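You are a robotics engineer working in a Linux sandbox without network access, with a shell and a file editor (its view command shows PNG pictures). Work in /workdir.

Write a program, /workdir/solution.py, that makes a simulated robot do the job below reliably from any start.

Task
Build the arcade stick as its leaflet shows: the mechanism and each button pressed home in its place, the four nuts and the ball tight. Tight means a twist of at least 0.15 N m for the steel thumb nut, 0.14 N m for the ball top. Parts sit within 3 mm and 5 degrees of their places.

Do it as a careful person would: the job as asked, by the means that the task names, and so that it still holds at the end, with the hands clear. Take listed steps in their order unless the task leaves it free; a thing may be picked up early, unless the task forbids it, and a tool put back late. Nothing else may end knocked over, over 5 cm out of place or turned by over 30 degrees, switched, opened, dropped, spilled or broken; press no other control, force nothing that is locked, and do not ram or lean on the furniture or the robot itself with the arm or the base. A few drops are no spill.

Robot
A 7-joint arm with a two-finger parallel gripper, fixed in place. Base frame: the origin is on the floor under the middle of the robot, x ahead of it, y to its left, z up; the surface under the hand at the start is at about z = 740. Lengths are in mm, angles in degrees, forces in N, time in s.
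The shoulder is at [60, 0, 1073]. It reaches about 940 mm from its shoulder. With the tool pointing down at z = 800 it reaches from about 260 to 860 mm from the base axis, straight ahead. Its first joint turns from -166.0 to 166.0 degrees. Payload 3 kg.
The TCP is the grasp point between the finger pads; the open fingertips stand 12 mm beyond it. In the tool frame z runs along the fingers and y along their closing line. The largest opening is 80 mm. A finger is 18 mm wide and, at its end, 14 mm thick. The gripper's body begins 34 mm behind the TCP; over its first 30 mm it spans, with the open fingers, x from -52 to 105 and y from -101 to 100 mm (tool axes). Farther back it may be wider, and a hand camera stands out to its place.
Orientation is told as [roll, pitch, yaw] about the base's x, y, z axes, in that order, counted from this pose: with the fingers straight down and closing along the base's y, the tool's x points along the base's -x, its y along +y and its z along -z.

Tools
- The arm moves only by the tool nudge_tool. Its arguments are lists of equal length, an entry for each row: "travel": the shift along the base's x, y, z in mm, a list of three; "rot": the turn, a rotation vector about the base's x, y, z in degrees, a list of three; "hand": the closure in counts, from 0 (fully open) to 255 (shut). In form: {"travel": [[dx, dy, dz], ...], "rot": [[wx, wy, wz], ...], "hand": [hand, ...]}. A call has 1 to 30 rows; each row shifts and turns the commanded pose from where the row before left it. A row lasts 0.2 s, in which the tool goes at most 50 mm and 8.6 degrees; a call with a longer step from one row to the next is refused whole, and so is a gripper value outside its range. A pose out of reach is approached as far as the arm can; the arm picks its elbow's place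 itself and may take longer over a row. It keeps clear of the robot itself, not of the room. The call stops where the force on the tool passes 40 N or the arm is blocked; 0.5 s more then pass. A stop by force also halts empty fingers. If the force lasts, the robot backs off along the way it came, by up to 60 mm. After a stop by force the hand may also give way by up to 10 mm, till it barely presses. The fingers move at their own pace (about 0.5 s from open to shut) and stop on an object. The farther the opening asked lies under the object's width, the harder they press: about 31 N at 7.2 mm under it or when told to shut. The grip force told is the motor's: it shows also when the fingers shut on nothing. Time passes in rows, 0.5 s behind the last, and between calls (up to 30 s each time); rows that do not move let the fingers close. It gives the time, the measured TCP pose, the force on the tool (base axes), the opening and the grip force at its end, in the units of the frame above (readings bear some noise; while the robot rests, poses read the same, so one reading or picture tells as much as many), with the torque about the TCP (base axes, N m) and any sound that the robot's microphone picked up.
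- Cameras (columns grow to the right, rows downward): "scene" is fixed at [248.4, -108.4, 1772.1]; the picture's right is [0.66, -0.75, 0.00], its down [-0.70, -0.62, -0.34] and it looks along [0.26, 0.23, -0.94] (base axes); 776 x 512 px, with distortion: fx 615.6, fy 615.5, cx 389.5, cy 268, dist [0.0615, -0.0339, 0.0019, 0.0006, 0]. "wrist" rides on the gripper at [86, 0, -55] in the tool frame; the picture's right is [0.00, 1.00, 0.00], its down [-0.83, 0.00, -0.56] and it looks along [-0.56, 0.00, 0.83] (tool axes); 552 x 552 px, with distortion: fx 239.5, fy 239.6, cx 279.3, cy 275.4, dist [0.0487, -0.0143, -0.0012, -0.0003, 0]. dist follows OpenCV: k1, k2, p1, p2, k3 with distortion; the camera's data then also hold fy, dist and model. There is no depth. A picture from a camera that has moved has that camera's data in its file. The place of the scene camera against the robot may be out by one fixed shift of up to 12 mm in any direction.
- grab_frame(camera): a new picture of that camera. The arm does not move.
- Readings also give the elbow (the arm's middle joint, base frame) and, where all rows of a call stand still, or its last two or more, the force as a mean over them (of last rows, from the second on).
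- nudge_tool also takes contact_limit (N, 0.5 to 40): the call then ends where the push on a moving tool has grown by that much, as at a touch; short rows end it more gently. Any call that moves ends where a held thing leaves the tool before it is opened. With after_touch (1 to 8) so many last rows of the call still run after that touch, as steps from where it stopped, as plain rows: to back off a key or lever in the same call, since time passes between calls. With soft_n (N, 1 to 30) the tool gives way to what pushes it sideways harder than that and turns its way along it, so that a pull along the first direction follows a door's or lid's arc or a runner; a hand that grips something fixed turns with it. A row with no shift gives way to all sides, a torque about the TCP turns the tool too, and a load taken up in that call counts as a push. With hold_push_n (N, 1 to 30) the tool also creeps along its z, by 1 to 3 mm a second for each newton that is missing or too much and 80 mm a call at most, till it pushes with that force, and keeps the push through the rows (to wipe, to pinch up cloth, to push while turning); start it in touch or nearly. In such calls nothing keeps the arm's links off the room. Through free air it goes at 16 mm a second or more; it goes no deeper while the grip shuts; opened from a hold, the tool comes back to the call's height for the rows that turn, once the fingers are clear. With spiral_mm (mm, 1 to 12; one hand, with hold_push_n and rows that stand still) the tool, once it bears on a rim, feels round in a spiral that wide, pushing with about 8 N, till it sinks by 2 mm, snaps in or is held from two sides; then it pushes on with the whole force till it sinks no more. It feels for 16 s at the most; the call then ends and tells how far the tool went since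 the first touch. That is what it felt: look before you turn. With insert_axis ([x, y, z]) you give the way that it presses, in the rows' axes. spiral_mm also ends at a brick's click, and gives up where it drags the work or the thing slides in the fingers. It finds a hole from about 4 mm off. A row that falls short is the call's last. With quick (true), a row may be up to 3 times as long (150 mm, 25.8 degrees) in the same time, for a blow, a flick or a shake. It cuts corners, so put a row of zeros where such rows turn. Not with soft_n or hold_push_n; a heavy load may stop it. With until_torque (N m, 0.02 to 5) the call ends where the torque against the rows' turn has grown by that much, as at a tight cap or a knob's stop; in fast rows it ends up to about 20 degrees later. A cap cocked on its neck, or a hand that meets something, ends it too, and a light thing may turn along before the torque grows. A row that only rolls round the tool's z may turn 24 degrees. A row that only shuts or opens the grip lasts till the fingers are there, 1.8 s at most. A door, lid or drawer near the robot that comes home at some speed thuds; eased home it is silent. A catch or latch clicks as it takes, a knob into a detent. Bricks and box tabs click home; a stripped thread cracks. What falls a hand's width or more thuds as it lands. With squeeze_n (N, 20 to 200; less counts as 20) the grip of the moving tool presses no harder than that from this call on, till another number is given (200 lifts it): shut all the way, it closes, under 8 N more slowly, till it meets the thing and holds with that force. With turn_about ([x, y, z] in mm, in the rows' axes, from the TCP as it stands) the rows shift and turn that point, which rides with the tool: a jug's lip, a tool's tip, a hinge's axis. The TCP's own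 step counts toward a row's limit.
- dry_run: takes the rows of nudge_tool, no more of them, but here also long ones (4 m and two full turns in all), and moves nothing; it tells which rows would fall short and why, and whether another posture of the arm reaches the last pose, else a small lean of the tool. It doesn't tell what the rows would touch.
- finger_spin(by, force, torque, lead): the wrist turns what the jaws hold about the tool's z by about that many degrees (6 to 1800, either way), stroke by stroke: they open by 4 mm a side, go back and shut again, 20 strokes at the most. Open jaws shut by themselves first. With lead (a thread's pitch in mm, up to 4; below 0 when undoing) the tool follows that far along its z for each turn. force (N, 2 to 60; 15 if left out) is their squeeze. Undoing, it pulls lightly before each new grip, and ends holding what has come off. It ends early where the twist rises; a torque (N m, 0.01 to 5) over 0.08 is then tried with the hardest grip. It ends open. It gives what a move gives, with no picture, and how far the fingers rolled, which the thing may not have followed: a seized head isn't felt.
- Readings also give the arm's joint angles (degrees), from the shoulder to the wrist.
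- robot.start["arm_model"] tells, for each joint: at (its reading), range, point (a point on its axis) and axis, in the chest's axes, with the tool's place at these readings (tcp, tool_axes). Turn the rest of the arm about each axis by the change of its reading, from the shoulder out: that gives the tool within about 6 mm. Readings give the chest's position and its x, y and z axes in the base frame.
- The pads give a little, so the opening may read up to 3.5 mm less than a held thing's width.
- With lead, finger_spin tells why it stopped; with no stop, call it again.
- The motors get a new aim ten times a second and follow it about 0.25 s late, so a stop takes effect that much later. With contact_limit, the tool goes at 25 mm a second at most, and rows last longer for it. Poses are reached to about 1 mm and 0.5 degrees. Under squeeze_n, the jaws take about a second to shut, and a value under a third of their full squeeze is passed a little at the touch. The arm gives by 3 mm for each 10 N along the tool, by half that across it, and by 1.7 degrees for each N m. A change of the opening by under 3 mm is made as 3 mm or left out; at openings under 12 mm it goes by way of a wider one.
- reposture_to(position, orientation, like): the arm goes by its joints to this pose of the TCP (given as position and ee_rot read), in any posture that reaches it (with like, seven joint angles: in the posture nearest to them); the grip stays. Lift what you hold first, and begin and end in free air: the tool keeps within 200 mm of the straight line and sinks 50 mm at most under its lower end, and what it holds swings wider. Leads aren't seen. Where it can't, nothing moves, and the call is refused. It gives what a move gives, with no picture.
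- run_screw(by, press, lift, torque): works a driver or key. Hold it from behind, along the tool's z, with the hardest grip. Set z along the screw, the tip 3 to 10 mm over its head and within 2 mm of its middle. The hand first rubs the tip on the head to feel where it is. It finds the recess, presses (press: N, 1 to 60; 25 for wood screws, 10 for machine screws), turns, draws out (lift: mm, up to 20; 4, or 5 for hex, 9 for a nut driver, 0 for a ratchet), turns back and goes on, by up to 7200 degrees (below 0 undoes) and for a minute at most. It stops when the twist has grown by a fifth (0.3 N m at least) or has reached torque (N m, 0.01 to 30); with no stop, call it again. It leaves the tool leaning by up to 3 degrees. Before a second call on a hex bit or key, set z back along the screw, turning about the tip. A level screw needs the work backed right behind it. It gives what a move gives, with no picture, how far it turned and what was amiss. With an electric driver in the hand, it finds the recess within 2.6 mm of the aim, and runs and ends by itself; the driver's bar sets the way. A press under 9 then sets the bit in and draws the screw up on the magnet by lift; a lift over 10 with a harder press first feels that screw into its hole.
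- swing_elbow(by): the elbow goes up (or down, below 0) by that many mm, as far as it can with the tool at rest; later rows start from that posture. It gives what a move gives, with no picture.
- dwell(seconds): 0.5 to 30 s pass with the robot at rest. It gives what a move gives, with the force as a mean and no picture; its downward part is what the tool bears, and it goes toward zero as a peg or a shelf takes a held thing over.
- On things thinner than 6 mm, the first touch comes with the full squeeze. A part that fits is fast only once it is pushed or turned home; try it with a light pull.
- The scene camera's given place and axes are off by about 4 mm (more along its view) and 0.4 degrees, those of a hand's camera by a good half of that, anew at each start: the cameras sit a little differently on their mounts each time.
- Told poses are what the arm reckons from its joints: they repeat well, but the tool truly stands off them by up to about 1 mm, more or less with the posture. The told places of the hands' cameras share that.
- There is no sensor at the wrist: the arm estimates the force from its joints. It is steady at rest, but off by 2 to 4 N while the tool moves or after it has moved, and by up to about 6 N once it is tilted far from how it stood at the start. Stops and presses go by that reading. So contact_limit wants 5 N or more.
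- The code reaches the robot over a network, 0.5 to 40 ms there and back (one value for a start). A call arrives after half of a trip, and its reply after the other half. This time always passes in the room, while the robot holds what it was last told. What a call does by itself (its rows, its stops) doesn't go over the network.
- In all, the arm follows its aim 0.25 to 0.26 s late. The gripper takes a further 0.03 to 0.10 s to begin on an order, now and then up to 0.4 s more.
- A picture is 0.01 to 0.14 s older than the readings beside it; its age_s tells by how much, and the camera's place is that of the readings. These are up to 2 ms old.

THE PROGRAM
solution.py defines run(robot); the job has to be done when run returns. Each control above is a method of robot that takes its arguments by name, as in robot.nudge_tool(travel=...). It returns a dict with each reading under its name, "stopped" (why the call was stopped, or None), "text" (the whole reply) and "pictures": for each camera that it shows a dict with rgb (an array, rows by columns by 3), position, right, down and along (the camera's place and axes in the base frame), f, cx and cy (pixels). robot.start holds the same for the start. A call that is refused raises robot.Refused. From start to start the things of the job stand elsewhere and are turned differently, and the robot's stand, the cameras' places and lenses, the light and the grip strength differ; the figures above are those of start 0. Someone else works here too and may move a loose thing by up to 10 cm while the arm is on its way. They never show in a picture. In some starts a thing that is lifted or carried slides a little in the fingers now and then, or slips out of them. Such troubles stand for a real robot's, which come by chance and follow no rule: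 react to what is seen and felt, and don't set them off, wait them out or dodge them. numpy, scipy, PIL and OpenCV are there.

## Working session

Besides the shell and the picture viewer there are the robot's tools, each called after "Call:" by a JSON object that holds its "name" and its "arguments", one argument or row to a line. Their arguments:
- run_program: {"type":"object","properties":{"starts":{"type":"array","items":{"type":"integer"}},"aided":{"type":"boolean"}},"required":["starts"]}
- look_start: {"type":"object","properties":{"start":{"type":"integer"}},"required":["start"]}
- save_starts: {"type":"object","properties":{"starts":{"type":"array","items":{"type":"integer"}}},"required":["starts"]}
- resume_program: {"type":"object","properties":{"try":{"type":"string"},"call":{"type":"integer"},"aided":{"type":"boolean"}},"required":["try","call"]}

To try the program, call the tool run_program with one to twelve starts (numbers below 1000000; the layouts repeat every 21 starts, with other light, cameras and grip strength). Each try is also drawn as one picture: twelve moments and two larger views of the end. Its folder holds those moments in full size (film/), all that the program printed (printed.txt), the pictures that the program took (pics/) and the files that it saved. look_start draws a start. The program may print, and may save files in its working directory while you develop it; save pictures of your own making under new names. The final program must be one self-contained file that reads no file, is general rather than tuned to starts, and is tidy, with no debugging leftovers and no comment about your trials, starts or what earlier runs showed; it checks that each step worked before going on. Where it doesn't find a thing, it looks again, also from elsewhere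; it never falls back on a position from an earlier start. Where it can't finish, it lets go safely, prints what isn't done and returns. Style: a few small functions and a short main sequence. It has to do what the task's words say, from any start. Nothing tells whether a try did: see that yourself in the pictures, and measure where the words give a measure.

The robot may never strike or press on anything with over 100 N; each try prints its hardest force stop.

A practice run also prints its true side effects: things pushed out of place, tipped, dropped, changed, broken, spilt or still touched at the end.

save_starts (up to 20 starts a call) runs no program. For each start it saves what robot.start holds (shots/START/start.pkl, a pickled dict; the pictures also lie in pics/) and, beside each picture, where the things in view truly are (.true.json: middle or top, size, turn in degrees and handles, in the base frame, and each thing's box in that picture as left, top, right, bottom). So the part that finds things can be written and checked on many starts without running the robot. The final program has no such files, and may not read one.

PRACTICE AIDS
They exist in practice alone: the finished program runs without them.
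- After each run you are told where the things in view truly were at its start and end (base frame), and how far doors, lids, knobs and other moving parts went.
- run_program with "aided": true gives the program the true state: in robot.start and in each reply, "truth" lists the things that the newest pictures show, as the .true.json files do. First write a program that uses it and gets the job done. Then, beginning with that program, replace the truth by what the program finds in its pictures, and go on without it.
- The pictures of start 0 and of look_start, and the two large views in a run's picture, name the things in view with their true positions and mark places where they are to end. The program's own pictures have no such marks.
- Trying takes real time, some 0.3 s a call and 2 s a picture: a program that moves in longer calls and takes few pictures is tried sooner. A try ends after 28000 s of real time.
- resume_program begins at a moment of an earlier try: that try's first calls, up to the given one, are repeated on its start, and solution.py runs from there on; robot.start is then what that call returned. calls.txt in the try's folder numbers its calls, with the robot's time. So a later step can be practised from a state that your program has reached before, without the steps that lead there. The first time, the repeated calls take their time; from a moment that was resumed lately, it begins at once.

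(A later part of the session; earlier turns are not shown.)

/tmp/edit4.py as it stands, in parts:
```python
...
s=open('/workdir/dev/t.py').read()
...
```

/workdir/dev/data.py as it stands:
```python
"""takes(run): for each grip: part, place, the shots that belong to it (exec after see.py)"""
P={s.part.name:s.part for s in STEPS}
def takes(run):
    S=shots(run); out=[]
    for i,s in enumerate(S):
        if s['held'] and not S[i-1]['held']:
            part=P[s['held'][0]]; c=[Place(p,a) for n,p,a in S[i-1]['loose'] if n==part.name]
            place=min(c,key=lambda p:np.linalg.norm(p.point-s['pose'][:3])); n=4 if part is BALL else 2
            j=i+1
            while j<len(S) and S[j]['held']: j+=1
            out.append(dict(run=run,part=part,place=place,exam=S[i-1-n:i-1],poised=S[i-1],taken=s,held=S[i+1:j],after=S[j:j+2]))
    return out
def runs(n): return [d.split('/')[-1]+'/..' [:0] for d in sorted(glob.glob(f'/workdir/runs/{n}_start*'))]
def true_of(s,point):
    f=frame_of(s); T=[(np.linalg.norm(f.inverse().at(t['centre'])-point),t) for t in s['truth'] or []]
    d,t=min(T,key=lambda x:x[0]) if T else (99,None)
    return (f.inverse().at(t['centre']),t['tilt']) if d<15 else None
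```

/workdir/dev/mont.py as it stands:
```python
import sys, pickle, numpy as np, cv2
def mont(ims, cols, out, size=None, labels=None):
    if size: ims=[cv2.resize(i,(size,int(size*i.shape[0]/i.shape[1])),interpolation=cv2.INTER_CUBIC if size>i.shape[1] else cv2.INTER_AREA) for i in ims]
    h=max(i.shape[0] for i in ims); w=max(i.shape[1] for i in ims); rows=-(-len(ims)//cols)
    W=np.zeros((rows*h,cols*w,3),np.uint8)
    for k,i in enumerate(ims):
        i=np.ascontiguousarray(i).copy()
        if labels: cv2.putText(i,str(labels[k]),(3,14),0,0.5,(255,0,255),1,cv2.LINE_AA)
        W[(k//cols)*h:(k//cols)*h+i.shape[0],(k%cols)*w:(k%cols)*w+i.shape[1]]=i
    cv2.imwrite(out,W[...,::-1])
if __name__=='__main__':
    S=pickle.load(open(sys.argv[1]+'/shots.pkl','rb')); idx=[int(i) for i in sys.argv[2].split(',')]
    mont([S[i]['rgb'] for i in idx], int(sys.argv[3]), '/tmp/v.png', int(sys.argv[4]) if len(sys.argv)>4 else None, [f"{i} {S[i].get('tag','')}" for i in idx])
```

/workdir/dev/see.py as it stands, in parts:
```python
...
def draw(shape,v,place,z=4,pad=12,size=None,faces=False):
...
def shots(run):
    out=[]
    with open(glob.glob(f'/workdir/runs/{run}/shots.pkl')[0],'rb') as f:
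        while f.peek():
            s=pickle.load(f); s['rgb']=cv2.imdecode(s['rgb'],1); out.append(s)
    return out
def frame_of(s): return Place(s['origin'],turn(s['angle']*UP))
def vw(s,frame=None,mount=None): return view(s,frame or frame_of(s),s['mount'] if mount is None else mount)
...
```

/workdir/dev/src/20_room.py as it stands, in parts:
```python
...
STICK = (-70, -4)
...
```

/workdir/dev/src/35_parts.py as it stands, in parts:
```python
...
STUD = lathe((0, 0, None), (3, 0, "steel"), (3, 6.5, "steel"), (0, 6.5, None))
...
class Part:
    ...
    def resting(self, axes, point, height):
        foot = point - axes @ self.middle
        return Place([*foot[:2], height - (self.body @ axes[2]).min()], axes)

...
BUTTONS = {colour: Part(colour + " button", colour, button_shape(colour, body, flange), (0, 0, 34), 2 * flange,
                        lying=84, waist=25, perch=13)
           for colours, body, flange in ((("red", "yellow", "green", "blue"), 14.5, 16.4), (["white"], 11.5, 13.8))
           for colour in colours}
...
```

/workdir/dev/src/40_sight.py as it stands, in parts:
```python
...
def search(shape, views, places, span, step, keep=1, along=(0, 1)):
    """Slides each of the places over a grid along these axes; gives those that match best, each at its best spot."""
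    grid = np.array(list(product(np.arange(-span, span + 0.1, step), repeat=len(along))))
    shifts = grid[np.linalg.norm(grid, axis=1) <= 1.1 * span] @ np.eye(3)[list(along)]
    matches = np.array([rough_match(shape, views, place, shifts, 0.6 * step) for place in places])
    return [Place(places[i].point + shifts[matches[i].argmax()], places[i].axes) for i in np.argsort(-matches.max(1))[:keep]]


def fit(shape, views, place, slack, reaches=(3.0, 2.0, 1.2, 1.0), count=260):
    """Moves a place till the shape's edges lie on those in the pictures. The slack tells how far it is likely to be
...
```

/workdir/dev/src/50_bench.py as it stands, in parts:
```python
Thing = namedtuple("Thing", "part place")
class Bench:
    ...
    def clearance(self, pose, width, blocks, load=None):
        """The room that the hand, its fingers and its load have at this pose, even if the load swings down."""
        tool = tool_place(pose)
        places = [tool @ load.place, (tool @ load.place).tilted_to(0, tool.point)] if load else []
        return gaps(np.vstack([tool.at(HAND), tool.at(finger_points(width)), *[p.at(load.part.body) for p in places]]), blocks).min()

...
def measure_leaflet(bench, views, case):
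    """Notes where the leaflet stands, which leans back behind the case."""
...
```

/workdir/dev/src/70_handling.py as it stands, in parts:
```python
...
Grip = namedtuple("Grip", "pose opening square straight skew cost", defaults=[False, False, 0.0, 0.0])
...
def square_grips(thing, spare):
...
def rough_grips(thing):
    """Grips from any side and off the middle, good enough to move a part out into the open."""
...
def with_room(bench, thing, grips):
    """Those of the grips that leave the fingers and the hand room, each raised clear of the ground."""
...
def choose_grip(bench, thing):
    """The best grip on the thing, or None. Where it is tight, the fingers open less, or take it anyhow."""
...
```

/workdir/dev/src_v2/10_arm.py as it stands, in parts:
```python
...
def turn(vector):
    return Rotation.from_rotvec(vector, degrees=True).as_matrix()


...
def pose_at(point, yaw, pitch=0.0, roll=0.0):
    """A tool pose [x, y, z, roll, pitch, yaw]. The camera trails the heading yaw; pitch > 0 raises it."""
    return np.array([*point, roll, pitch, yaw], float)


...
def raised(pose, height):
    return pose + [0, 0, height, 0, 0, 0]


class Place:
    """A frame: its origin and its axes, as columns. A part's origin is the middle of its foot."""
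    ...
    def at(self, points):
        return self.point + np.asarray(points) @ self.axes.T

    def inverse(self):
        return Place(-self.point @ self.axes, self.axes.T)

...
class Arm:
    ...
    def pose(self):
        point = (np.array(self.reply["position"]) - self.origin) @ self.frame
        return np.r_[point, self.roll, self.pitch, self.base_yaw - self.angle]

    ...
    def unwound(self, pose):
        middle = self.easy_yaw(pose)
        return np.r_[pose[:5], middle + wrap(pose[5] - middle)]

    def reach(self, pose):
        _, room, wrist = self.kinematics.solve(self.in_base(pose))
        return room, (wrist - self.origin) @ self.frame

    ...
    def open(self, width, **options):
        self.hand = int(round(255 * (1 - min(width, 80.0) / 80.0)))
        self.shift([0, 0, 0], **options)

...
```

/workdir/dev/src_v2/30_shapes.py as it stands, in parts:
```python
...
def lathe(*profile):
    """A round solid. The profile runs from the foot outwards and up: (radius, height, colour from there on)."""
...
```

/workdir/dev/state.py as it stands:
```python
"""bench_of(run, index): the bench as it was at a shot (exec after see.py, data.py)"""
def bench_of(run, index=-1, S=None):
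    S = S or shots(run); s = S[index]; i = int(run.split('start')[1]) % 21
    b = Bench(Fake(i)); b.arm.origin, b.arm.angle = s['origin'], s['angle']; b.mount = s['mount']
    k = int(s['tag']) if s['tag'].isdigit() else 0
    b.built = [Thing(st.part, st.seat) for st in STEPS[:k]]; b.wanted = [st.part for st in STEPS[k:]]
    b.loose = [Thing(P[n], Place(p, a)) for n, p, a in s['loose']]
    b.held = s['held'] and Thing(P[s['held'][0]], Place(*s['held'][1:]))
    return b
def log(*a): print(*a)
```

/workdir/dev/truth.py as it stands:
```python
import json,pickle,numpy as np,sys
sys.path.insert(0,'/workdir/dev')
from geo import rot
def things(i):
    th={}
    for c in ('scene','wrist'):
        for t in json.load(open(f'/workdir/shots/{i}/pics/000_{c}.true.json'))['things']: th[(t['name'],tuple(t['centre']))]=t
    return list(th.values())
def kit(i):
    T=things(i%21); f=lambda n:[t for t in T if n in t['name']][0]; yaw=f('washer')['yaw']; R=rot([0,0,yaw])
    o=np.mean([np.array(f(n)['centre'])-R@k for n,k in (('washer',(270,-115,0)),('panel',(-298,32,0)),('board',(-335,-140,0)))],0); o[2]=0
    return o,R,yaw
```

View /tmp/v.png

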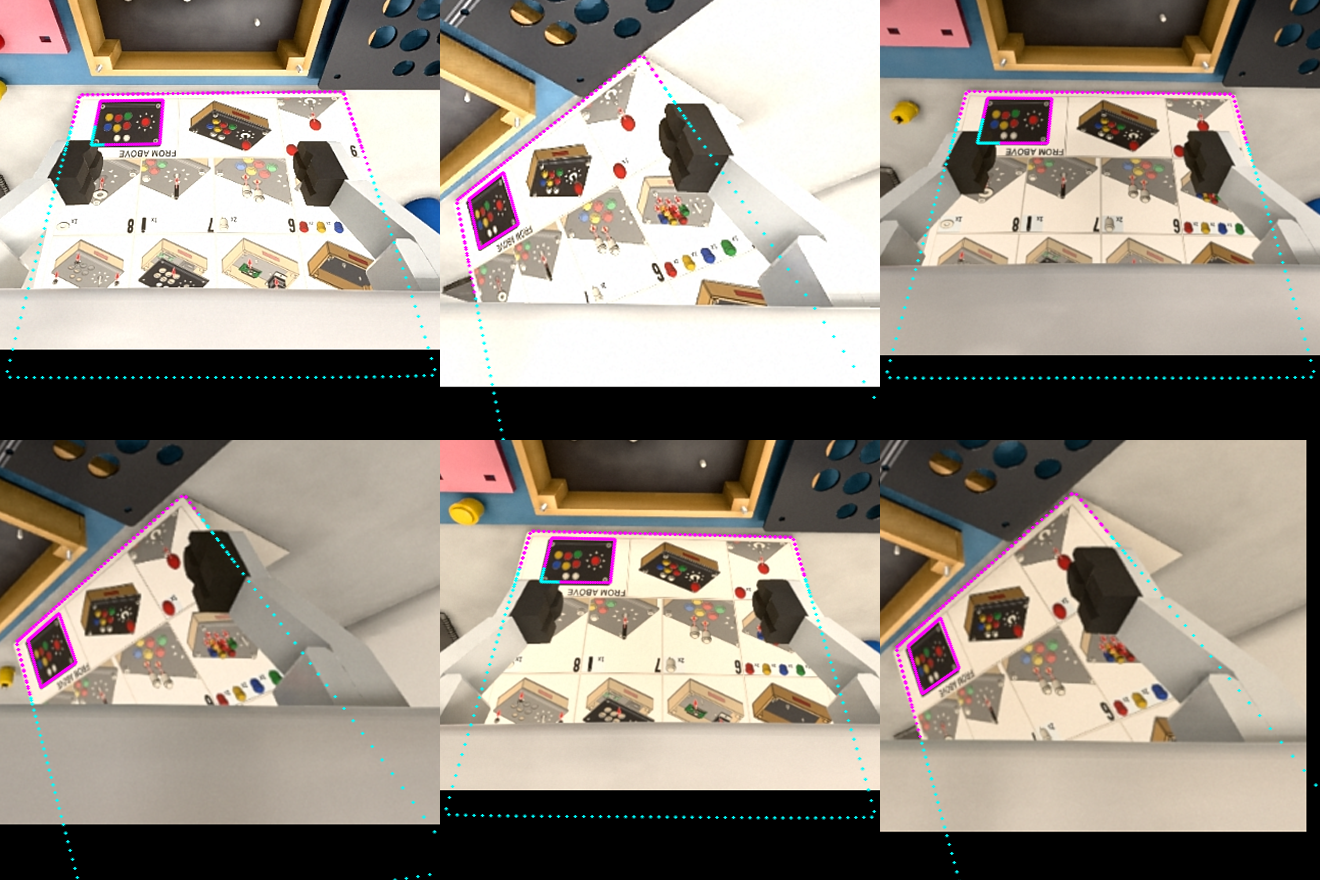

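```bash
cd /workdir && cat > /tmp/a.py <<'EOF'
exec(open('/workdir/dev/see.py').read()); exec(open('/workdir/dev/data.py').read()); exec(open('/workdir/dev/state.py').read())
S=shots('031_start11')
idx=[i for i,s in enumerate(S) if s['tag']=='11']
b=bench_of('031_start11',idx[0],S)
measure_leaflet(b,[vw(s,frame_of(S[8]),S[8]['mount']) for s in S[2:6]],Place([0,0,0]))
part=BUTTONS['yellow']
th=Thing(part,part.resting(turn([180,0,0]),np.array([308,212,17.]),0)); b.loose=[t for t in b.loose if t.part is not part]+[th]
for G in (square_grips(th,12),rough_grips(th)):
    G=list(with_room(b,th,G))
    R=[(b.arm.reach(b.arm.unwound(g.pose))[0],b.arm.reach(b.arm.unwound(raised(g.pose,70)))[0],g) for g in G]
    R.sort(key=lambda r:-r[0])
    for r in R[:6]: print(round(r[0],1),round(r[1],1),r[2].pose, r[2].cost)
print(choose_grip(b,th))
for yaw in (255,265,270,275,280,285):
    for pitch in (28,36,44):
        p=pose_at([308,212,17],yaw,pitch); print(yaw,pitch,round(b.arm.reach(b.arm.unwound(p))[0]),round(b.clearance(p,45,[b.leaflet])),end=' | ')
    print()
EOF
python3 /tmp/a.py
```

```text
leaflet 0.79 [  0.8  171.95   0.  ] 0.1
-6.1 -5.6 [308.   212.    16.82   0.    28.   -75.  ] 2.0044297995077613
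-6.1 -5.6 [308.   212.    16.82   0.    28.   -75.  ] 2.0044297995077613
-9.6 -8.8 [308.   212.    16.95   0.    32.   -75.  ] 0.7036242783554725
-9.6 -8.8 [308.   212.    16.95   0.    32.   -75.  ] 0.7036242783554725
-13.5 -12.4 [308. 212.  17.  -0.  36. -75.] -0.571494493671791
-13.5 -12.4 [308. 212.  17.   0.  36. -75.] -0.5714944936717847
-3.7 -3.4 [309.43 206.71  16.62   0.    24.   -75.  ] 7.89764628897259
-12.9 -11.9 [306.75 216.69  17.     0.    36.   -75.  ] 6.01152833240905
-13.5 -12.4 [308.01 212.    17.     0.    36.   -75.  ] -0.5703708642477672
-31.2 -30.7 [305.51 216.17  17.     0.    36.   -60.  ] 4.484250133133408
-32.3 -31.4 [307.94 211.96  17.     0.    36.   -60.  ] -0.7108024561163484
-90.0 -90.0 [313.87 211.91  15.61   0.    12.     0.  ] 8.763218350226474
None
255 28 13 -13 | 255 36 21 -14 | 255 44 21 -14 | 
265 28 13 -9 | 265 36 21 -9 | 265 44 19 -9 | 
270 28 13 -8 | 270 36 12 -8 | 270 44 7 -8 | 
275 28 8 -8 | 275 36 3 -6 | 275 44 -4 -1 | 
280 28 1 -2 | 280 36 -6 3 | 280 44 -14 8 | 
285 28 -6 6 | 285 36 -14 12 | 285 44 -23 16 | 
```

```bash
cd /workdir && cat > /tmp/b.py <<'EOF'
s=open('/tmp/a.py').read(); exec(s[:s.index('for G in')])
G=[Grip(pose_at([308,212,z],yaw,pitch,roll),42) for z in (17,27,33) for yaw in range(0,360,15) for pitch in (0,12,-12,24,-24,36,-32,48) for roll in (0,12,-12,20,-20)]
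G=list(with_room(b,th,G)); print(len(G))
R=[(b.arm.reach(b.arm.unwound(g.pose))[0],g) for g in G]
for r,g in sorted(R,key=lambda r:-r[0]):
    if r>3: print(round(r),g.pose[2:],round(g.cost,1))
EOF
python3 /tmp/b.py
```

```text
leaflet 0.79 [  0.8  171.95   0.  ] 0.1
1112
24 [ 33. -20. -32. 120.] -1.0
23 [ 33. -12. -32. 105.] -1.1
20 [ 33.  20. -24.  45.] -1.4
20 [ 33. -20.  24. 225.] -1.4
20 [ 33. -20. -24. 120.] -3.4
20 [ 33. -12. -32. 120.] -3.4
19 [ 27.71 -20.   -24.   120.  ] -0.6
19 [ 33.  20. -24.  30.] -2.6
19 [ 33. -20.  24. 210.] -2.6
18 [ 33. -20. -24. 135.] -0.9
17 [ 33.   0. -32. 105.] -1.0
16 [ 33.  12.  48. 315.] -3.2
16 [ 27.   0. -32. 105.] -1.0
14 [ 33.  12.  36. 315.] -6.0
13 [ 33. -20.  24. 195.] -2.9
13 [ 33. -12. -24. 120.] -6.0
13 [ 27.  12.  36. 315.] -4.0
12 [ 23.95  12.    36.   315.  ] 1.0
11 [ 27. -12. -24. 120.] -6.0
11 [ 33.  20.  24. 330.] -3.2
11 [ 33. -20. -32. 150.] -1.0
11 [ 33. -20.  24. 255.] -1.0
11 [ 33.  20. -24.  75.] -1.0
11 [ 23.58 -12.   -24.   120.  ] -2.6
7 [ 33. -20. -12. 135.] -6.0
7 [ 33.  20.  24. 315.] -2.1
7 [ 33.  20. -12.  30.] -6.0
7 [ 33.  20. -12.  15.] -3.4
7 [ 33. -20.  12. 210.] -6.0
7 [ 33. -20.  12. 195.] -6.0
6 [ 33. -20. -12. 150.] -6.0
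5 [ 33.   0. -32. 120.] -4.7
5 [ 27. -20. -12. 135.] -3.1
5 [ 26.76 -20.   -12.   135.  ] 1.9
5 [ 33.  12.  24. 315.] -6.0
5 [ 27.  20. -12.  30.] -3.1
5 [ 27.  20. -12.  15.] -2.0
5 [ 26.76  20.   -12.    30.  ] 1.9
5 [ 27. -20.  12. 210.] -3.1
5 [ 26.76  20.   -12.    15.  ] 2.9
5 [ 26.76 -20.    12.   210.  ] 1.9
5 [ 27. -20.  12. 195.] -3.1
5 [ 26.76 -20.    12.   195.  ] 1.9
4 [ 33.  12. -32. 105.] -1.1
4 [ 27. -20. -12. 150.] -3.1
4 [ 26.76 -20.   -12.   150.  ] 1.9
3 [ 27.   0. -32. 120.] -1.7
```

```bash
cd /workdir && for s in 1 12 24 25 37; do echo "== $s"; grep -E '^step [3-6]|at seat|follow|NOT HOME|TROUBLE|lowered' runs/031_start$s/log.txt | sed -n '/^step 3/,$p' | cut -c1-110 | head -17; done
```

```text
== 1
step 3 thumb nut call 187 t 351.9 wall 22:54:18 cpu 66
  follow 0.81 [ 0.1 -0.5  0.3] 0.0
   lowered 4.6 [-0. -0.] [0.2, -0.3, 1.5] True
  TROUBLE the thumb nut did not get tight [-115.5  -71.1   81.3    0.     0.1  231.3]  31.7
  at seat 0.98 [ 0.3 -0.3  0.3] 0.2 0.0
  TROUBLE the thumb nut did not get tight [-115.1  -71.2   81.2    0.1    0.1   56.2]  31.9
  at seat 0.96 [ 0.1 -0.8  0.6] 0.5 -0.0
  TROUBLE the thumb nut did not get tight [-115.   -72.5   82.1   -0.3   -0.1   29.2]  31.9
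  at seat 0.9 [-0.1 -1.8  0.8] 0.3 -0.0
  TROUBLE the thumb nut did not get tight [-115.9  -73.    82.2    0.    -0.1  106. ]  31.9
  at seat 0.96 [ 0.1 -2.3  0.9] 0.3 0.0
  at seat 0.95 [ 0.2 -2.7  0.8] 0.7 -0.0
step 4 thumb nut call 612 t 2179.3 wall 23:25:30 cpu 70
  follow 0.86 [-0.3 -0.8 -0.6] 0.0
   lowered 5.3 [0.4 0.2] [-0.9, -0.5, 2.1] True
  TROUBLE the thumb nut did not get tight [115.8 -72.1  81.4  -0.2  -0.1  -1.5]  31.7
  at seat 0.92 [ 0.6 -0.8  0.6] 0.2 -0.0
== 12
step 3 thumb nut call 143 t 265.6 wall 22:53:26 cpu 42
  follow 0.79 [-0.   0.4 -0.7] 0.0
   lowered 5.0 [ 0.6 -0.2] [-1.7, -0.3, 0.2] True
  TROUBLE the thumb nut did not get tight [-115.7  -70.8   81.7    0.2   -0.2   84.4]  32.0
  at seat 0.93 [-0.8 -2.3 -0. ] 0.7 0.0
  TROUBLE the thumb nut did not get tight [-116.4  -73.    81.7    0.1   -0.1   57.4]  32.0
  at seat 0.97 [-0.7 -2.7  0.5] 0.5 -0.0
  follow 0.65 [ 1.5 -3.5  2.6] 0.0
   lowered 10.5 [ 0.8 -0.4] [-2.0, -1.3, 1.0] True
   lowered 8.7 [3.3 0.1] [-1.3, -2.4, 1.3] True
   lowered 8.9 [ 2.1 -2. ] [0.4, -1.1, 2.9] True
  TROUBLE the thumb nut did not go into its seat [-114.2  -73.    90.9   -0.2   -0.3  179.3] stopped in row 3:
  follow 0.63 [-5.7  0.8  1.6] 0.0
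   lowered 10.4 [-0.3  0.1] [-1.3, -1.5, 0.4] True
   lowered 9.1 [ 1.  -1.3] [-0.5, -0.5, 1.4] True
   lowered 9.0 [ 3.6 -2.5] [-1.8, 1.1, 3.3] True
  TROUBLE the thumb nut did not go into its seat [-112.4  -73.4   90.7   -0.7   -0.2  119.8] stopped in row 3:
== 24
step 3 thumb nut call 145 t 257.2 wall 22:52:59 cpu 36
  follow 0.91 [-0.1 -0.2 -1. ] 0.0
   lowered 5.1 [ 0.2 -0.2] [-1.7, -0.1, 0.6] True
  TROUBLE the thumb nut did not get tight [-115.6  -70.9   81.8    0.1   -0.3   16.1]  31.9
  at seat 0.99 [-0.2  0.1  0.1] 1.2 -0.0
  TROUBLE the thumb nut did not get tight [-116.6  -71.1   82.     0.     0.    52.3]  31.9
  at seat 0.99 [-0.5 -0.3 -0. ] 0.9 -0.0
  TROUBLE the thumb nut did not get tight [-116.   -71.9   82.3    0.2    0.   232.6]  31.9
  at seat 0.98 [-0.  -0.9  0.3] 0.8 -0.0
  TROUBLE the thumb nut did not get tight [-116.3  -72.1   82.1   -0.1   -0.   150.9]  31.6
  at seat 0.98 [ 0.2 -1.3  0.3] 1.0 -0.0
  TROUBLE the thumb nut did not get tight [-115.9  -72.4   82.3   -0.1   -0.2  111. ]  31.6
  at seat 0.99 [-0.  -1.5  0.4] 0.8 -0.0
  at seat 0.99 [ 0.1 -2.5  0.2] 0.8 -0.0
step 4 thumb nut call 701 t 2476.3 wall 23:30:56 cpu 41
  follow 0.82 [-0.1 -0.9 -1. ] 0.0
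   lowered 5.0 [0.3 0. ] [-1.6, 0.3, 1.3] True
== 25
step 3 thumb nut call 146 t 268.6 wall 22:53:39 cpu 44
  follow 0.85 [ 0.  -0.5 -0.5] 0.0
   lowered 5.3 [-0.1  0.4] [0.5, -0.8, 0.2] True
  at seat 0.99 [ 0.  -0.6  0.4] 0.2 0.0
step 4 thumb nut call 250 t 655.6 wall 23:01:30 cpu 47
  follow 0.84 [ 0.7 -0.1 -1.2] 0.0
   lowered 5.4 [-0.2  0.2] [0.7, -0.8, 0.5] True
  TROUBLE the thumb nut did not get tight [116.1 -71.1  82.    0.    0.1  50.7]  32.1
  at seat 0.99 [-0.7 -1.4  0.3] 0.2 0.0
  at seat 0.97 [-0.7 -2.7  0.2] 0.8 -0.0
  NOT HOME
  at seat 0.99 [-0.6 -2.9  0.1] 0.4 0.0
  follow 0.66 [3.7 4.  1.7] 0.0
  TROUBLE a move was stopped: stopped in row 2: the held thing left the tool; the commanded pose is now the me
  follow 0.75 [-4.2 -1.2  7.3] 0.0
  TROUBLE a move was stopped: stopped in row 1: the held thing left the tool; the commanded pose is now the me
  follow 0.58 [-1.1 -6.7  2.6] 0.0
== 37
step 3 thumb nut call 175 t 312.4 wall 22:53:51 cpu 44
  follow 0.87 [ 0.  -0.4 -0.6] 0.0
   lowered 5.4 [0.4 0.1] [0.2, 1.3, 0.4] True
  TROUBLE the thumb nut did not get tight [-115.2  -72.1   81.9    0.     0.    11. ]  31.8
  at seat 0.98 [ 0.  -1.1  0.3] 0.8 -0.0
  at seat 0.98 [ 0.2 -1.6  0.2] 0.9 -0.0
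step 4 thumb nut call 315 t 795.1 wall 23:03:27 cpu 47
  follow 0.82 [ 0.2 -0.1 -0.9] 0.0
   lowered 5.7 [ 0.1 -0.1] [0.3, 2.1, -0.1] True
  TROUBLE the thumb nut did not get tight [115.9 -71.3  81.9  -0.1  -0.1  20.8]  31.8
  at seat 0.96 [ 0.4 -1.4  0.5] 0.2 -0.0
  TROUBLE the thumb nut did not get tight [116.5 -72.4  81.8   0.    0.   65.3]  31.8
  at seat 0.96 [ 1.1 -2.   0.5] 1.0 -0.0
  at seat 0.92 [ 0.3 -3.7  0.3] 0.8 0.0
  NOT HOME
  at seat 0.97 [ 0.1 -3.7  0.4] 0.4 0.0
  follow 0.63 [ 0.4 -5.3  1.4] 0.0
```

```bash
cd /workdir && ls /tmp/e*.py; grep -l "22" /tmp/e[6-9].py /tmp/e1[01].py; cat /tmp/e10.py; echo ------; cat /tmp/e11.py; for s in 17 23 26 27 30 34; do echo "== $s"; sed -n '/^step 15/,$p' runs/031_start$s/log.txt | grep -E '^step|lowered|~|push|spin|wring|pull|at seat' | cut -c1-120; done
```

```text
/tmp/e.py
/tmp/e1.py
/tmp/e10.py
/tmp/e11.py
/tmp/e2.py
/tmp/e3.py
/tmp/e4.py
/tmp/e5.py
/tmp/e6.py
/tmp/e7.py
/tmp/e8.py
/tmp/e9.py
/tmp/edit1.py
/tmp/edit2.py
/tmp/edit3.py
/tmp/edit4.py
/tmp/e6.py
/tmp/e7.py
/tmp/e8.py
/tmp/e9.py
/tmp/e10.py
/tmp/e11.py
def setup(robot):
    robot.start.setdefault('arm_model', ARM_MODEL)
    b = Bench(robot); a = b.arm; a.origin, a.angle = np.array(ORIGIN), ANGLE; a.hand = 255
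    b.built = [Thing(s.part, s.seat) for s in STEPS[:-1]]; b.wanted = [BALL]
    return b, a
def F(a): return np.array(a.reply['contact_force']) @ a.frame
def s(a, tag=''):
    print(tag, a.pose[[0,1,2,5]], 'F', F(a), extra(a)[:90])
def truth(robot):
    print('   truth', [(t['name'][:4], t['centre'], t['yaw']) for t in robot.grab_frame(camera='wrist')['truth'] if t['name'][:4] in ('ball', 'joys')])
def run(robot):
    b, a = setup(robot)
    a.shift(15 * UP); a.open(47); mid = a.easy_yaw(np.array([-70, -4, 0])); z = 116.0
    a.move(pose_at([-70, -4, 150], mid - 130)); a.move(pose_at([-70, -4, z], mid - 130), step=6)
    for k in range(6):
        a.settle(pose_at([-70, -4, z], mid - 130)); a.shut()
        a.rows([[0, 0, 0.06]] * 12, [[0, 0, 22]] * 12); z += 0.73; pass
        if k < 5: a.open(47); a.rows(np.zeros((12, 3)), [[0, 0, -22]] * 12)
    a.shift(16 * UP, step=2, contact_limit=6); s(a, 'lift'); truth(robot)
    b.held = Thing(BALL, tool_place(pose_at([0, 0, 18.5], 0)).inverse()); b.taken_at = a.pose
    set_down(b)
    try: press_home(b, STEPS[0])
    except Failed as e: print(e)
    print(a.clip); truth(robot)
    # pop it on purpose with the bare shaft, and press again
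    for k in range(2):
        a.open(25); a.move(pose_at([-70, -4, 112], a.pose[5]), step=6); a.shut(); a.shift([0, 2, 0], step=0.5); s(a, 'side'); a.shift([0, -2, 4], step=1); s(a, 'up'); a.open(25); a.shift(25 * UP); s(a, 'off'); truth(robot)
        try: press_home(b, STEPS[0])
        except Failed as e: print(e)
        print(a.clip); truth(robot)
def note_held(*a): pass
------
def setup(robot):
    robot.start.setdefault('arm_model', ARM_MODEL)
    b = Bench(robot); a = b.arm; a.origin, a.angle = np.array(ORIGIN), ANGLE; a.hand = int(255*(1-32/80))
    return b, a
def nut(robot):
    return [(t['yaw'] % 360, t['centre'][:2]) for t in robot.grab_frame(camera='wrist')['truth'] if 'nut' in t['name'] and t['centre'][2] > 800]
def run(robot):
    b, a = setup(robot)
    M = lambda: a.reply['moment'][2]
    for d, still, push in ((2, 0, 0), (2, 2, 0), (1, 0, 0), (0.5, 0, 0), (1, 0, 7), (0.5, 0, 7)):
        out, Fs = [], []
        for k in range(10):
            if a.pose[5] < 100 or k == 0: a.move(pose_at([-116, -71, 85.5], 220))
            a.settle(pose_at([-116, -71, 85.5 if push else 83], a.pose[5])); a.shut(200)
            if push: a.shift(-push * UP, step=2)
            a.rows(np.zeros((12 + still, 3)), [[0, 0, -d]] * 12 + [[0, 0, 0]] * still); m = M(); Fs.append(a.reply['contact_force']); z = a.pose[2]
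            if push: a.shift(push * UP)
            a.open(32, squeeze_n=200); out.append(round(m - M(), 2))
        print(d, still, push, out, 'mean', round(np.mean(out), 3), np.mean(Fs, 0), round(z, 1), nut(robot))
== 17
step 15 shaft sleeve call 865 t 2060.0 wall 23:20:18 cpu 80
   lowered -0.5 [ 0.4 -0.3] [-0.8, -1.0, 3.0] False
  at seat 0.75 [-0.5 -0.4  0.6] 1.2 0.2
step 16 dust washer call 891 t 2108.7 wall 23:20:53 cpu 81
   lowered 3.8 [0.7 0.1] [-0.7, 1.1, 2.8] True
  at seat 0.8 [0.8 0.1 0.6] 0.1 0.0
step 17 ball top call 919 t 2157.3 wall 23:21:22 cpu 82
   ~ nudge_tool ['heard: pop']
   lowered 4.5 [-0.3  0.2] [-1.5, 0.0, 2.2] True
   ~ nudge_tool ['heard: snap']
   spin [-70.3  -3.7 115. ] fingers rolled: 1070.0 | strokes: 7
   spin [-70.2  -3.4 118.1] fingers rolled: 313.0 | strokes: 4 | stopped: the twist at the wrist rose to the torque aske
   wring 0.44 0.06 = 0.38 20.8
   pull 0.0 [1.7, 1.6, -9.2]
  at seat 0.94 [-0.1  0.1  1.4] 0.3 0.0
== 23
step 15 shaft sleeve call 853 t 2183.5 wall 23:23:12 cpu 92
   lowered -0.3 [-0.4  1. ] [-0.2, -0.7, 1.8] False
  at seat 0.67 [0.  1.4 1.6] 0.6 0.1
step 16 dust washer call 880 t 2226.9 wall 23:23:43 cpu 93
   lowered 3.8 [ 0.2 -0.1] [-1.7, -1.3, 0.5] False
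  at seat 0.78 [0.2 0.3 1. ] 0.6 -0.0
step 17 ball top call 913 t 2277.6 wall 23:24:18 cpu 95
   ~ nudge_tool ['heard: pop']
   lowered 5.2 [-0.4  0.4] [-1.3, -1.9, 2.2] True
   spin [-70.2  -4.3 115.4] fingers rolled: 1080.0 | strokes: 7
   spin [-69.5  -3.4 118.2] fingers rolled: 313.0 | strokes: 4 | stopped: the twist at the wrist rose to the torque aske
   wring 0.08 -0.14 = 0.22 18.1
   pull 3.3 [-1.9, -1.1, -0.3]
   push [-71.   -1.9 142.5] [-3.4, -1.9, 21.2] 
   push [-71.2  -1.5 142.4] [-6.9, -3.3, 29.5] 
  at seat 0.94 [-0.   1.1  2.8] 0.2 0.0
   spin [-70.2  -2.7 118.3] fingers rolled: 2.0 | strokes: 2 | stopped: the twist at the wrist rose to the torque asked 
   wring 0.26 -0.24 = 0.5 19.3
   pull 3.8 [-0.3, -0.3, -2.9]
   push [-71.   -2.3 142.9] [-2.6, -1.9, 20.9] 
   push [-71.   -2.1 142.8] [-6.4, -3.9, 30.2] 
  at seat 0.94 [0.1 1.1 2.7] 0.2 0.0
   spin [-70.5  -2.7 117.6] fingers rolled: 2.0 | strokes: 2 | stopped: the twist at the wrist rose to the torque asked 
   wring 0.25 -0.12 = 0.37 19.9
   pull 3.1 [-2.5, -1.3, -1.5]
   push [-71.2  -1.9 142.9] [-5.1, -2.4, 21.2] 
   push [-71.4  -1.8 142.9] [-9.7, -4.9, 30.6] 
  at seat 0.93 [-0.3  1.4  3.1] 0.1 -0.0
   spin [-70.2  -2.4 118.1] fingers rolled: 2.0 | strokes: 2 | stopped: the twist at the wrist rose to the torque asked 
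   wring 0.15 -0.21 = 0.36 19.0
   pull 3.1 [-2.8, 1.0, -1.8]
   push [-71.2  -2.9 142.6] [-4.3, -2.0, 21.4] 
   push [-71.3  -2.6 142.6] [-8.1, -3.9, 29.2] 
  at seat 0.93 [-0.1  1.2  3.2] 0.1 0.1
   spin [-70.2  -2.6 117.7] fingers rolled: 2.0 | strokes: 2 | stopped: the twist at the wrist rose to the torque asked 
   wring 0.12 -0.36 = 0.48 19.6
   pull 2.6 [-1.9, -0.8, -1.6]
   push [-71.4  -1.3 142.8] [-3.6, -1.1, 21.4] 
   push [-70.7  -1.3 142.7] [-5.6, -2.4, 29.9] 
  at seat 0.94 [-0.5  1.2  3.1] 0.3 -0.1
   spin [-70.4  -3.  118.3] fingers rolled: 2.0 | strokes: 2 | stopped: the twist at the wrist rose to the torque asked 
   wring 0.18 -0.25 = 0.43 20.0
   pull 3.2 [-0.8, 0.5, -2.8]
   push [-70.9  -2.1 142.8] [-4.8, -2.9, 21.9] 
   push [-71.   -2.  142.8] [-8.7, -4.8, 31.3] 
  at seat 0.94 [-0.2  1.4  2.8] 0.2 0.1
   spin [-69.8  -2.2 117.9] fingers rolled: 2.0 | strokes: 2 | stopped: the twist at the wrist rose to the torque asked 
   wring 0.18 -0.23 = 0.41 18.2
   pull 3.0 [-1.0, -0.1, -1.6]
   push [-70.8  -2.3 142.7] [-4.3, -0.9, 21.4] 
   push [-70.9  -2.2 142.7] [-8.1, -2.8, 30.7] 
    ~~~~~~~~^^^^^^^^^^^^^
== 26
step 15 shaft sleeve call 813 t 2074.0 wall 23:21:17 cpu 65
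   lowered -0.1 [0.7 0.5] [0.4, 2.9, 4.4] False
  at seat 0.77 [0.4 0.8 0.8] 0.6 -0.0
step 16 dust washer call 844 t 2125.0 wall 23:21:55 cpu 67
   lowered 27.3 [0.4 1. ] [-1.1, 0.6, 1.2] True
   push [-68.1  -3.7  79. ] [-0.8, -0.1, 1.7] the tool went since the first touch: [0.4, -1.8, -23.8] | stopped in row 8
   lowered 4.2 [2.1 0.5] [-0.9, -0.1, 0.6] False
  at seat 0.78 [1.  0.2 0.8] 0.7 -0.0
step 17 ball top call 871 t 2174.0 wall 23:22:37 cpu 68
   ~ nudge_tool ['heard: pop']
   lowered 4.0 [0.2 0.3] [-0.5, 1.2, 1.1] True
   ~ nudge_tool ['heard: snap']
   spin [-69.8  -3.8 114.5] fingers rolled: 1070.0 | strokes: 7
   spin [-69.6  -4.3 116.6] fingers rolled: 312.0 | strokes: 4 | stopped: the twist at the wrist rose to the torque aske
   ~ nudge_tool ['heard: pop']
   ~ nudge_tool ['heard: snap']
   wring 0.53 0.07 = 0.46 20.6
   pull 0.0 [0.1, 2.5, -9.7]
  at seat 0.95 [-0.2 -0.4  1.7] 0.2 -0.1
== 27
step 15 shaft sleeve call 829 t 1959.2 wall 23:18:46 cpu 83
   lowered -0.2 [0.1 0. ] [-0.8, -3.1, 4.0] False
  at seat 0.65 [-1.4  0.5  1.2] 1.9 -0.0
step 16 dust washer call 863 t 2016.8 wall 23:19:29 cpu 88
   lowered 3.0 [0.2 0.4] [1.0, -1.0, 0.8] False
  at seat 0.81 [0.1 0.2 1.2] 0.1 0.0
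step 17 ball top call 891 t 2064.7 wall 23:20:04 cpu 89
   ~ nudge_tool ['heard: pop']
   lowered 4.1 [-0.1  0. ] [1.4, -1.6, -0.8] True
   ~ nudge_tool ['heard: snap']
   spin [-69.8  -3.6 115.4] fingers rolled: 1070.0 | strokes: 7
   spin [-69.9  -3.9 118. ] fingers rolled: 312.0 | strokes: 4 | stopped: the twist at the wrist rose to the torque aske
   wring 0.37 -0.05 = 0.42 20.8
   pull 0.0 [1.1, -0.5, -11.2]
  at seat 0.91 [0.  0.5 1.6] 0.1 0.0
== 30
step 15 shaft sleeve call 774 t 1828.4 wall 23:17:29 cpu 72
   lowered 41.7 [-0.1  0.3] [-0.4, -0.1, 1.8] True
   push [-71.7  -3.9  92.5] [0.0, 0.0, -0.4] the tool went since the first touch: [-1.5, 0.8, -41.9] | stopped in row 8:
   lowered -0.6 [-2.   0.3] [0.1, -0.1, 1.5] False
  at seat 0.68 [-1.4 -0.2  0.6] 0.3 0.1
step 16 dust washer call 808 t 1882.0 wall 23:18:08 cpu 74
   lowered 27.0 [0.  1.4] [1.1, -1.4, -0.1] True
   push [-69.   -2.5 102.9] [0.0, -0.1, 0.9] the tool went since the first touch: [0.8, -0.5, 0.0] | stopped in row 8: i
   lowered 26.9 [0.6 1.8] [-0.5, -0.2, 1.1] True
   ~ nudge_tool ['heard: pop']
   push [-69.4  -4.8  79. ] [-0.1, 1.6, 2.0] the tool went since the first touch: [-2.2, -2.0, -24.0] | heard: pop | sto
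   lowered 3.7 [ 0.4 -0.8] [0.3, 1.5, 1.4] False
  at seat 0.75 [-0.6 -0.6  1. ] 0.8 -0.0
step 17 ball top call 846 t 1952.2 wall 23:19:19 cpu 75
   lowered 5.2 [-0.8 -0.6] [-1.0, -0.6, 1.1] True
   spin [-71.8  -3.8 116.6] fingers rolled: 1070.0 | strokes: 7
   spin [-72.4  -3.6 118. ] fingers rolled: 312.0 | strokes: 4 | stopped: the twist at the wrist rose to the torque aske
   wring 0.45 0.09 = 0.36 20.0
   pull 3.3 [0.9, -0.1, -2.9]
   push [-70.7  -1.8 142.2] [-1.9, -1.2, 21.2] 
   push [-70.7  -2.  141.9] [-2.8, -4.5, 29.1] 
   pull 3.7 [-1.6, -0.7, -1.7]
   push [-71.   -1.6 141.9] [1.6, -2.7, 22.4] 
   push [-70.7  -1.5 141.8] [0.7, -5.8, 29.7] 
   pull 3.3 [1.0, 0.2, -3.5]
   push [-71.2  -2.6 142.2] [-1.7, -4.3, 21.6] 
   push [-71.2  -2.1 142.2] [-2.5, -7.9, 29.2] 
  at seat 0.96 [-1.   0.3  2.5] 0.0 0.0
   spin [-70.7  -3.6 117.5] fingers rolled: 2.0 | strokes: 2 | stopped: the twist at the wrist rose to the torque asked 
   wring 0.28 0.09 = 0.19 18.3
   pull 3.5 [-0.1, -0.6, -1.4]
   push [-70.5  -1.6 141.9] [0.7, -3.5, 21.8] 
   push [-70.2  -2.5 141.3] [-1.3, -9.9, 30.6] 
   pull 3.0 [1.5, -0.1, -0.9]
   push [-71.4  -1.6 142.2] [0.2, -4.5, 21.6] 
   push [-70.9  -0.8 142. ] [-1.8, -8.2, 31.6] 
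   pull 3.7 [0.2, 0.4, -0.8]
   push [-70.7  -1.4 142. ] [-1.2, -4.5, 22.0] 
   push [-70.9  -1.3 142. ] [-2.0, -8.0, 29.7] 
  at seat 0.96 [-1.4  0.3  2.8] 0.1 0.1
   spin [-71.2  -3.1 117.9] fingers rolled: 2.0 | strokes: 2 | stopped: the twist at the wrist rose to the torque asked 
   wring 0.24 0.02 = 0.22 17.6
   pull 3.3 [0.3, 0.7, -2.7]
   push [-71.1  -1.8 141.9] [0.6, -2.8, 22.0] 
   push [-70.7  -1.6 141.7] [-0.1, -6.0, 30.0] 
   pull 3.2 [0.9, -0.3, -1.0]
   push [-70.5  -1.4 142. ] [-1.6, -3.1, 21.6] 
   push [-70.5  -1.1 141.9] [-2.9, -6.6, 31.2] 
   pull 3.8 [0.7, -0.5, -0.7]
   push [-70.8  -1.3 142. ] [1.0, -3.1, 21.7] 
   push [-70.9  -1.2 141.9] [0.1, -5.9, 29.7] 
  at seat 0.96 [-1.1 -0.4  1.2] 0.3 0.1
   spin [-72.   -4.6 117.4] fingers rolled: 2.0 | strokes: 2 | stopped: the twist at the wrist rose to the torque asked 
   wring 0.34 0.09 = 0.25 17.6
   pull 3.0 [1.4, -0.1, -1.4]
   push [-70.6  -1.6 141.9] [0.4, -3.0, 22.0] 
   push [-70.   -2.1 141.2] [-3.4, -6.7, 30.1] 
   pull 2.8 [1.5, -1.4, -1.5]
   push [-70.3  -1.6 142.1] [0.0, -3.1, 22.0] 
   push [-70.4  -1.4 142. ] [-1.2, -5.4, 30.1] 
   pull 2.7 [0.2, -1.5, -1.9]
   push [-70.5  -1.8 141.9] [0.1, -2.2, 22.4] 
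   push [-70.7  -1.6 141.8] [-0.4, -5.0, 29.8] 
  at seat 0.94 [-1.3  0.2  2.5] 0.0 0.0
   spin [-71.6  -3.6 117.7] fingers rolled: 2.0 | strokes: 2 | stopped: the twist at the wrist rose to the torque asked 
   wring 0.25 -0.03 = 0.28 18.2
   pull 3.5 [0.4, -0.9, -0.9]
   push [-70.8  -1.4 142. ] [-0.7, -4.0, 22.1] 
   push [-70.3  -2.3 141.3] [-2.1, -10.3, 30.9] 
   pull 3.0 [0.8, -0.2, -2.2]
   push [-70.7  -1.6 142. ] [-0.9, -2.4, 22.1] 
   push [-70.8  -3.  141.2] [-2.6, -8.5, 28.9] 
   pull 2.8 [-0.1, -1.4, -2.0]
   push [-70.9  -1.6 141.8] [-0.5, -2.6, 21.7] 
   push [-71.2  -1.7 141.7] [-1.5, -5.1, 29.6] 
  at seat 0.96 [-1.1  0.5  2.6] 0.1 -0.0
   spin [-71.2  -3.6 118.4] fingers rolled: 2.0 | strokes: 2 | stopped: the twist at the wrist rose to the torque asked 
   wring 0.31 0.14 = 0.17 18.0
   wring 0.57 0.28 = 0.29 21.3
   pull 2.5 [-0.3, -1.0, -0.9]
   push [-70.9  -1.8 142.1] [-1.3, -2.9, 21.8] 
   push [-71.2  -1.5 142.1] [-2.5, -5.5, 29.4] 
   pull 2.8 [0.1, -1.2, -2.1]
   push [-70.2  -1.4 142. ] [-0.4, -3.7, 22.3] 
   push [-70.1  -1.  141.9] [-1.9, -6.5, 29.8] 
   pull 3.2 [0.3, -0.1, -1.3]
   push [-70.9  -1.1 142.1] [-0.4, -3.9, 22.5] 
   push [-70.8  -1.  142. ] [-1.6, -7.8, 30.3] 
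  at seat 0.96 [-1.7 -0.1  2.2] 0.1 0.1
   spin [-72.   -4.2 118.5] fingers rolled: 2.0 | strokes: 2 | stopped: the twist at the wrist rose to the torque asked 
   wring 0.33 0.05 = 0.28 18.5
   pull 2.5 [-0.7, -0.5, -0.5]
   push [-70.9  -1.6 142. ] [0.4, -3.1, 21.6] 
   push [-70.3  -2.6 141.3] [-2.3, -6.9, 31.0] 
   pull 2.4 [0.1, 0.0, -1.3]
   push [-70.7  -1.8 142.1] [0.7, -2.9, 21.7] 
   push [-70.4  -2.6 141.1] [-2.6, -9.7, 31.1] 
   pull 3.0 [-0.1, -0.6, -0.2]
   push [-70.6  -1.4 142.1] [-0.2, -2.4, 21.5] 
   push [-70.7  -2.3 141.4] [0.9, 0.3, 2.5] stopped in row 2: the force on the tool passed its limit at 40 N (the 
    ~~~~~~~~^^^^^^^^^^^^^
== 34
step 15 shaft sleeve call 889 t 2637.0 wall 23:32:55 cpu 77
   lowered -0.3 [0.5 0.4] [1.9, 2.7, 0.5] True
  at seat 0.73 [-1.6 -0.2 -1.6] 1.8 -0.0
step 16 dust washer call 922 t 2686.6 wall 23:33:29 cpu 79
   lowered 2.9 [0.2 0.2] [1.3, 2.3, 0.0] False
  at seat 0.8 [-0.1  0.5  0.8] 0.7 0.0
step 17 ball top call 950 t 2734.1 wall 23:33:58 cpu 80
   ~ nudge_tool ['heard: pop']
   lowered 4.7 [0.1 0.3] [3.0, 2.8, 0.8] True
   ~ nudge_tool ['heard: snap']
   spin [-70.3  -3.4 116.4] fingers rolled: 1090.0 | strokes: 7
   spin [-69.9  -4.  117.4] fingers rolled: 301.0 | strokes: 4 | stopped: the twist at the wrist rose to the torque aske
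   wring 0.21 -0.22 = 0.43 19.5
   pull 0.0 [2.7, 1.9, -10.5]
  at seat 0.94 [0.2 0.4 1.8] 0.1 -0.1
```

```bash
cd /workdir && cat > /tmp/a.py <<'EOF'
exec(open('/workdir/dev/see.py').read()); exec(open('/workdir/dev/data.py').read()); exec(open('/workdir/dev/state.py').read())
TIP=lathe((0,0,None),(4.5,0,"steel"),(4.5,0.1,"steel"),(3,0.1,"steel"),(3,7,"steel"),(0,7,None))
ims=[]
for r in ['031_start%d'%i for i in (17,23,26,27,30,34)]+['027_start%d'%i for i in (7,8,10,14,18)]:
    S=shots(r)
    for tag in ('15','16'):
        idx=[i for i,s in enumerate(S) if s['tag']==tag][-2:]
        views=[vw(S[i]) for i in idx]
        place=Place([*STICK,96.2])
        seen,m,_=fit(STUD,views,search(STUD,views,[place],6,1.0,along=(0,1,2))[0],(1.5,1.5,1,0,0,0))
        f=frame_of(S[idx[-1]]); T={t['name'][:4]:f.inverse().at(t['centre']) for t in S[idx[-1]]['truth'] or [] if t['name'][:4] in('joys','shaf','dust')}
        print(r,tag,round(m,2),seen.point-place.point,{k:(v[:2]-STICK).round(1).tolist() for k,v in T.items() if np.linalg.norm(v[:2]-STICK)<9}, S[idx[0]]['pose'][2].round())
        if len(ims)<16: ims+=[draw(STUD,v,seen,size=160,pad=20)[:160,:160] for v in views]
mont(ims,8,'/tmp/v.png')
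EOF
python3 /tmp/a.py
```

```text
031_start17 15 0.83 [-0.11 -0.03 -0.57] {'shaf': [-0.1, 0.3], 'joys': [-0.8, -0.4]} 168.0
031_start17 16 0.84 [ 0.25  1.04 -1.49] {'shaf': [-0.1, 0.3], 'dust': [-0.1, 0.3], 'joys': [-0.8, -0.4]} 148.0
031_start23 15 0.88 [ 1.03  1.93 -0.66] {'shaf': [0.1, 1.1], 'joys': [0.1, 1.1]} 168.0
031_start23 16 0.8 [ 1.88  2.12 -0.64] {'shaf': [0.1, 1.1], 'dust': [0.1, 0.1], 'joys': [0.1, 1.1]} 148.0
031_start26 15 0.88 [ 0.28  1.76 -1.12] {'shaf': [1.0, 1.0], 'joys': [0.3, 1.7]} 168.0
031_start26 16 0.85 [ 0.3  -0.28  1.3 ] {'shaf': [1.0, 1.0], 'dust': [1.0, 1.0], 'joys': [0.3, 1.7]} 148.0
031_start27 15 0.86 [0.39 0.42 0.05] {'shaf': [-0.8, -0.3], 'joys': [-0.1, -1.0]} 168.0
031_start27 16 0.81 [ 0.58  1.58 -0.88] {'shaf': [-0.8, -0.3], 'dust': [-0.1, 0.4], 'joys': [-0.1, -1.0]} 149.0
031_start30 15 0.83 [-1.12 -0.12 -1.1 ] {'shaf': [-2.6, -0.5], 'joys': [-2.6, -0.5]} 169.0
031_start30 16 0.79 [-0.09  0.35  0.38] {'shaf': [-2.6, -0.5], 'dust': [-2.6, -0.5], 'joys': [-2.6, -0.5]} 148.0
031_start34 15 0.9 [ 1.25  2.32 -0.37] {'shaf': [-1.0, -0.1], 'joys': [0.0, 0.9]} 168.0
031_start34 16 0.84 [ 1.29  2.27 -0.45] {'shaf': [-1.0, -0.1], 'dust': [-1.0, -0.1], 'joys': [0.0, 0.9]} 149.0
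027_start7 15 0.87 [-0.5  -0.07 -0.03] {'shaf': [-1.4, 0.2], 'joys': [-0.7, -0.5]} 168.0
027_start7 16 0.82 [-0.49 -0.13  0.24] {'shaf': [-1.4, 0.2], 'dust': [-1.4, 0.2], 'joys': [-0.7, -0.5]} 148.0
027_start8 15 0.89 [ 1.15  2.01 -1.08] {'shaf': [-0.1, 0.5], 'joys': [-0.1, 0.5]} 169.0
027_start8 16 0.88 [ 1.56  2.1  -1.24] {'shaf': [-0.1, 0.5], 'dust': [-0.1, 0.5], 'joys': [-0.1, 0.5]} 149.0
027_start10 15 0.83 [0.55 2.07 0.52] {'shaf': [-0.4, 0.6], 'joys': [-0.4, -0.4]} 168.0
027_start10 16 0.84 [ 0.13  1.06 -0.28] {'shaf': [-0.4, 0.6], 'dust': [-0.4, 0.6], 'joys': [-0.4, -0.4]} 149.0
027_start14 15 0.91 [ 1.26  2.14 -1.51] {'shaf': [0.2, 1.0], 'joys': [0.2, 1.0]} 169.0
027_start14 16 0.84 [ 1.51  1.68 -1.69] {'shaf': [0.2, -0.4], 'dust': [-0.5, 0.3], 'joys': [0.9, 0.3]} 149.0
027_start18 15 0.9 [ 0.49  1.92 -1.  ] {'shaf': [0.2, 0.0], 'joys': [0.2, 0.0]} 168.0
027_start18 16 0.84 [ 0.25  1.43 -1.19] {'shaf': [0.2, 0.0], 'dust': [0.2, 0.0], 'joys': [0.2, 0.0]} 149.0
```

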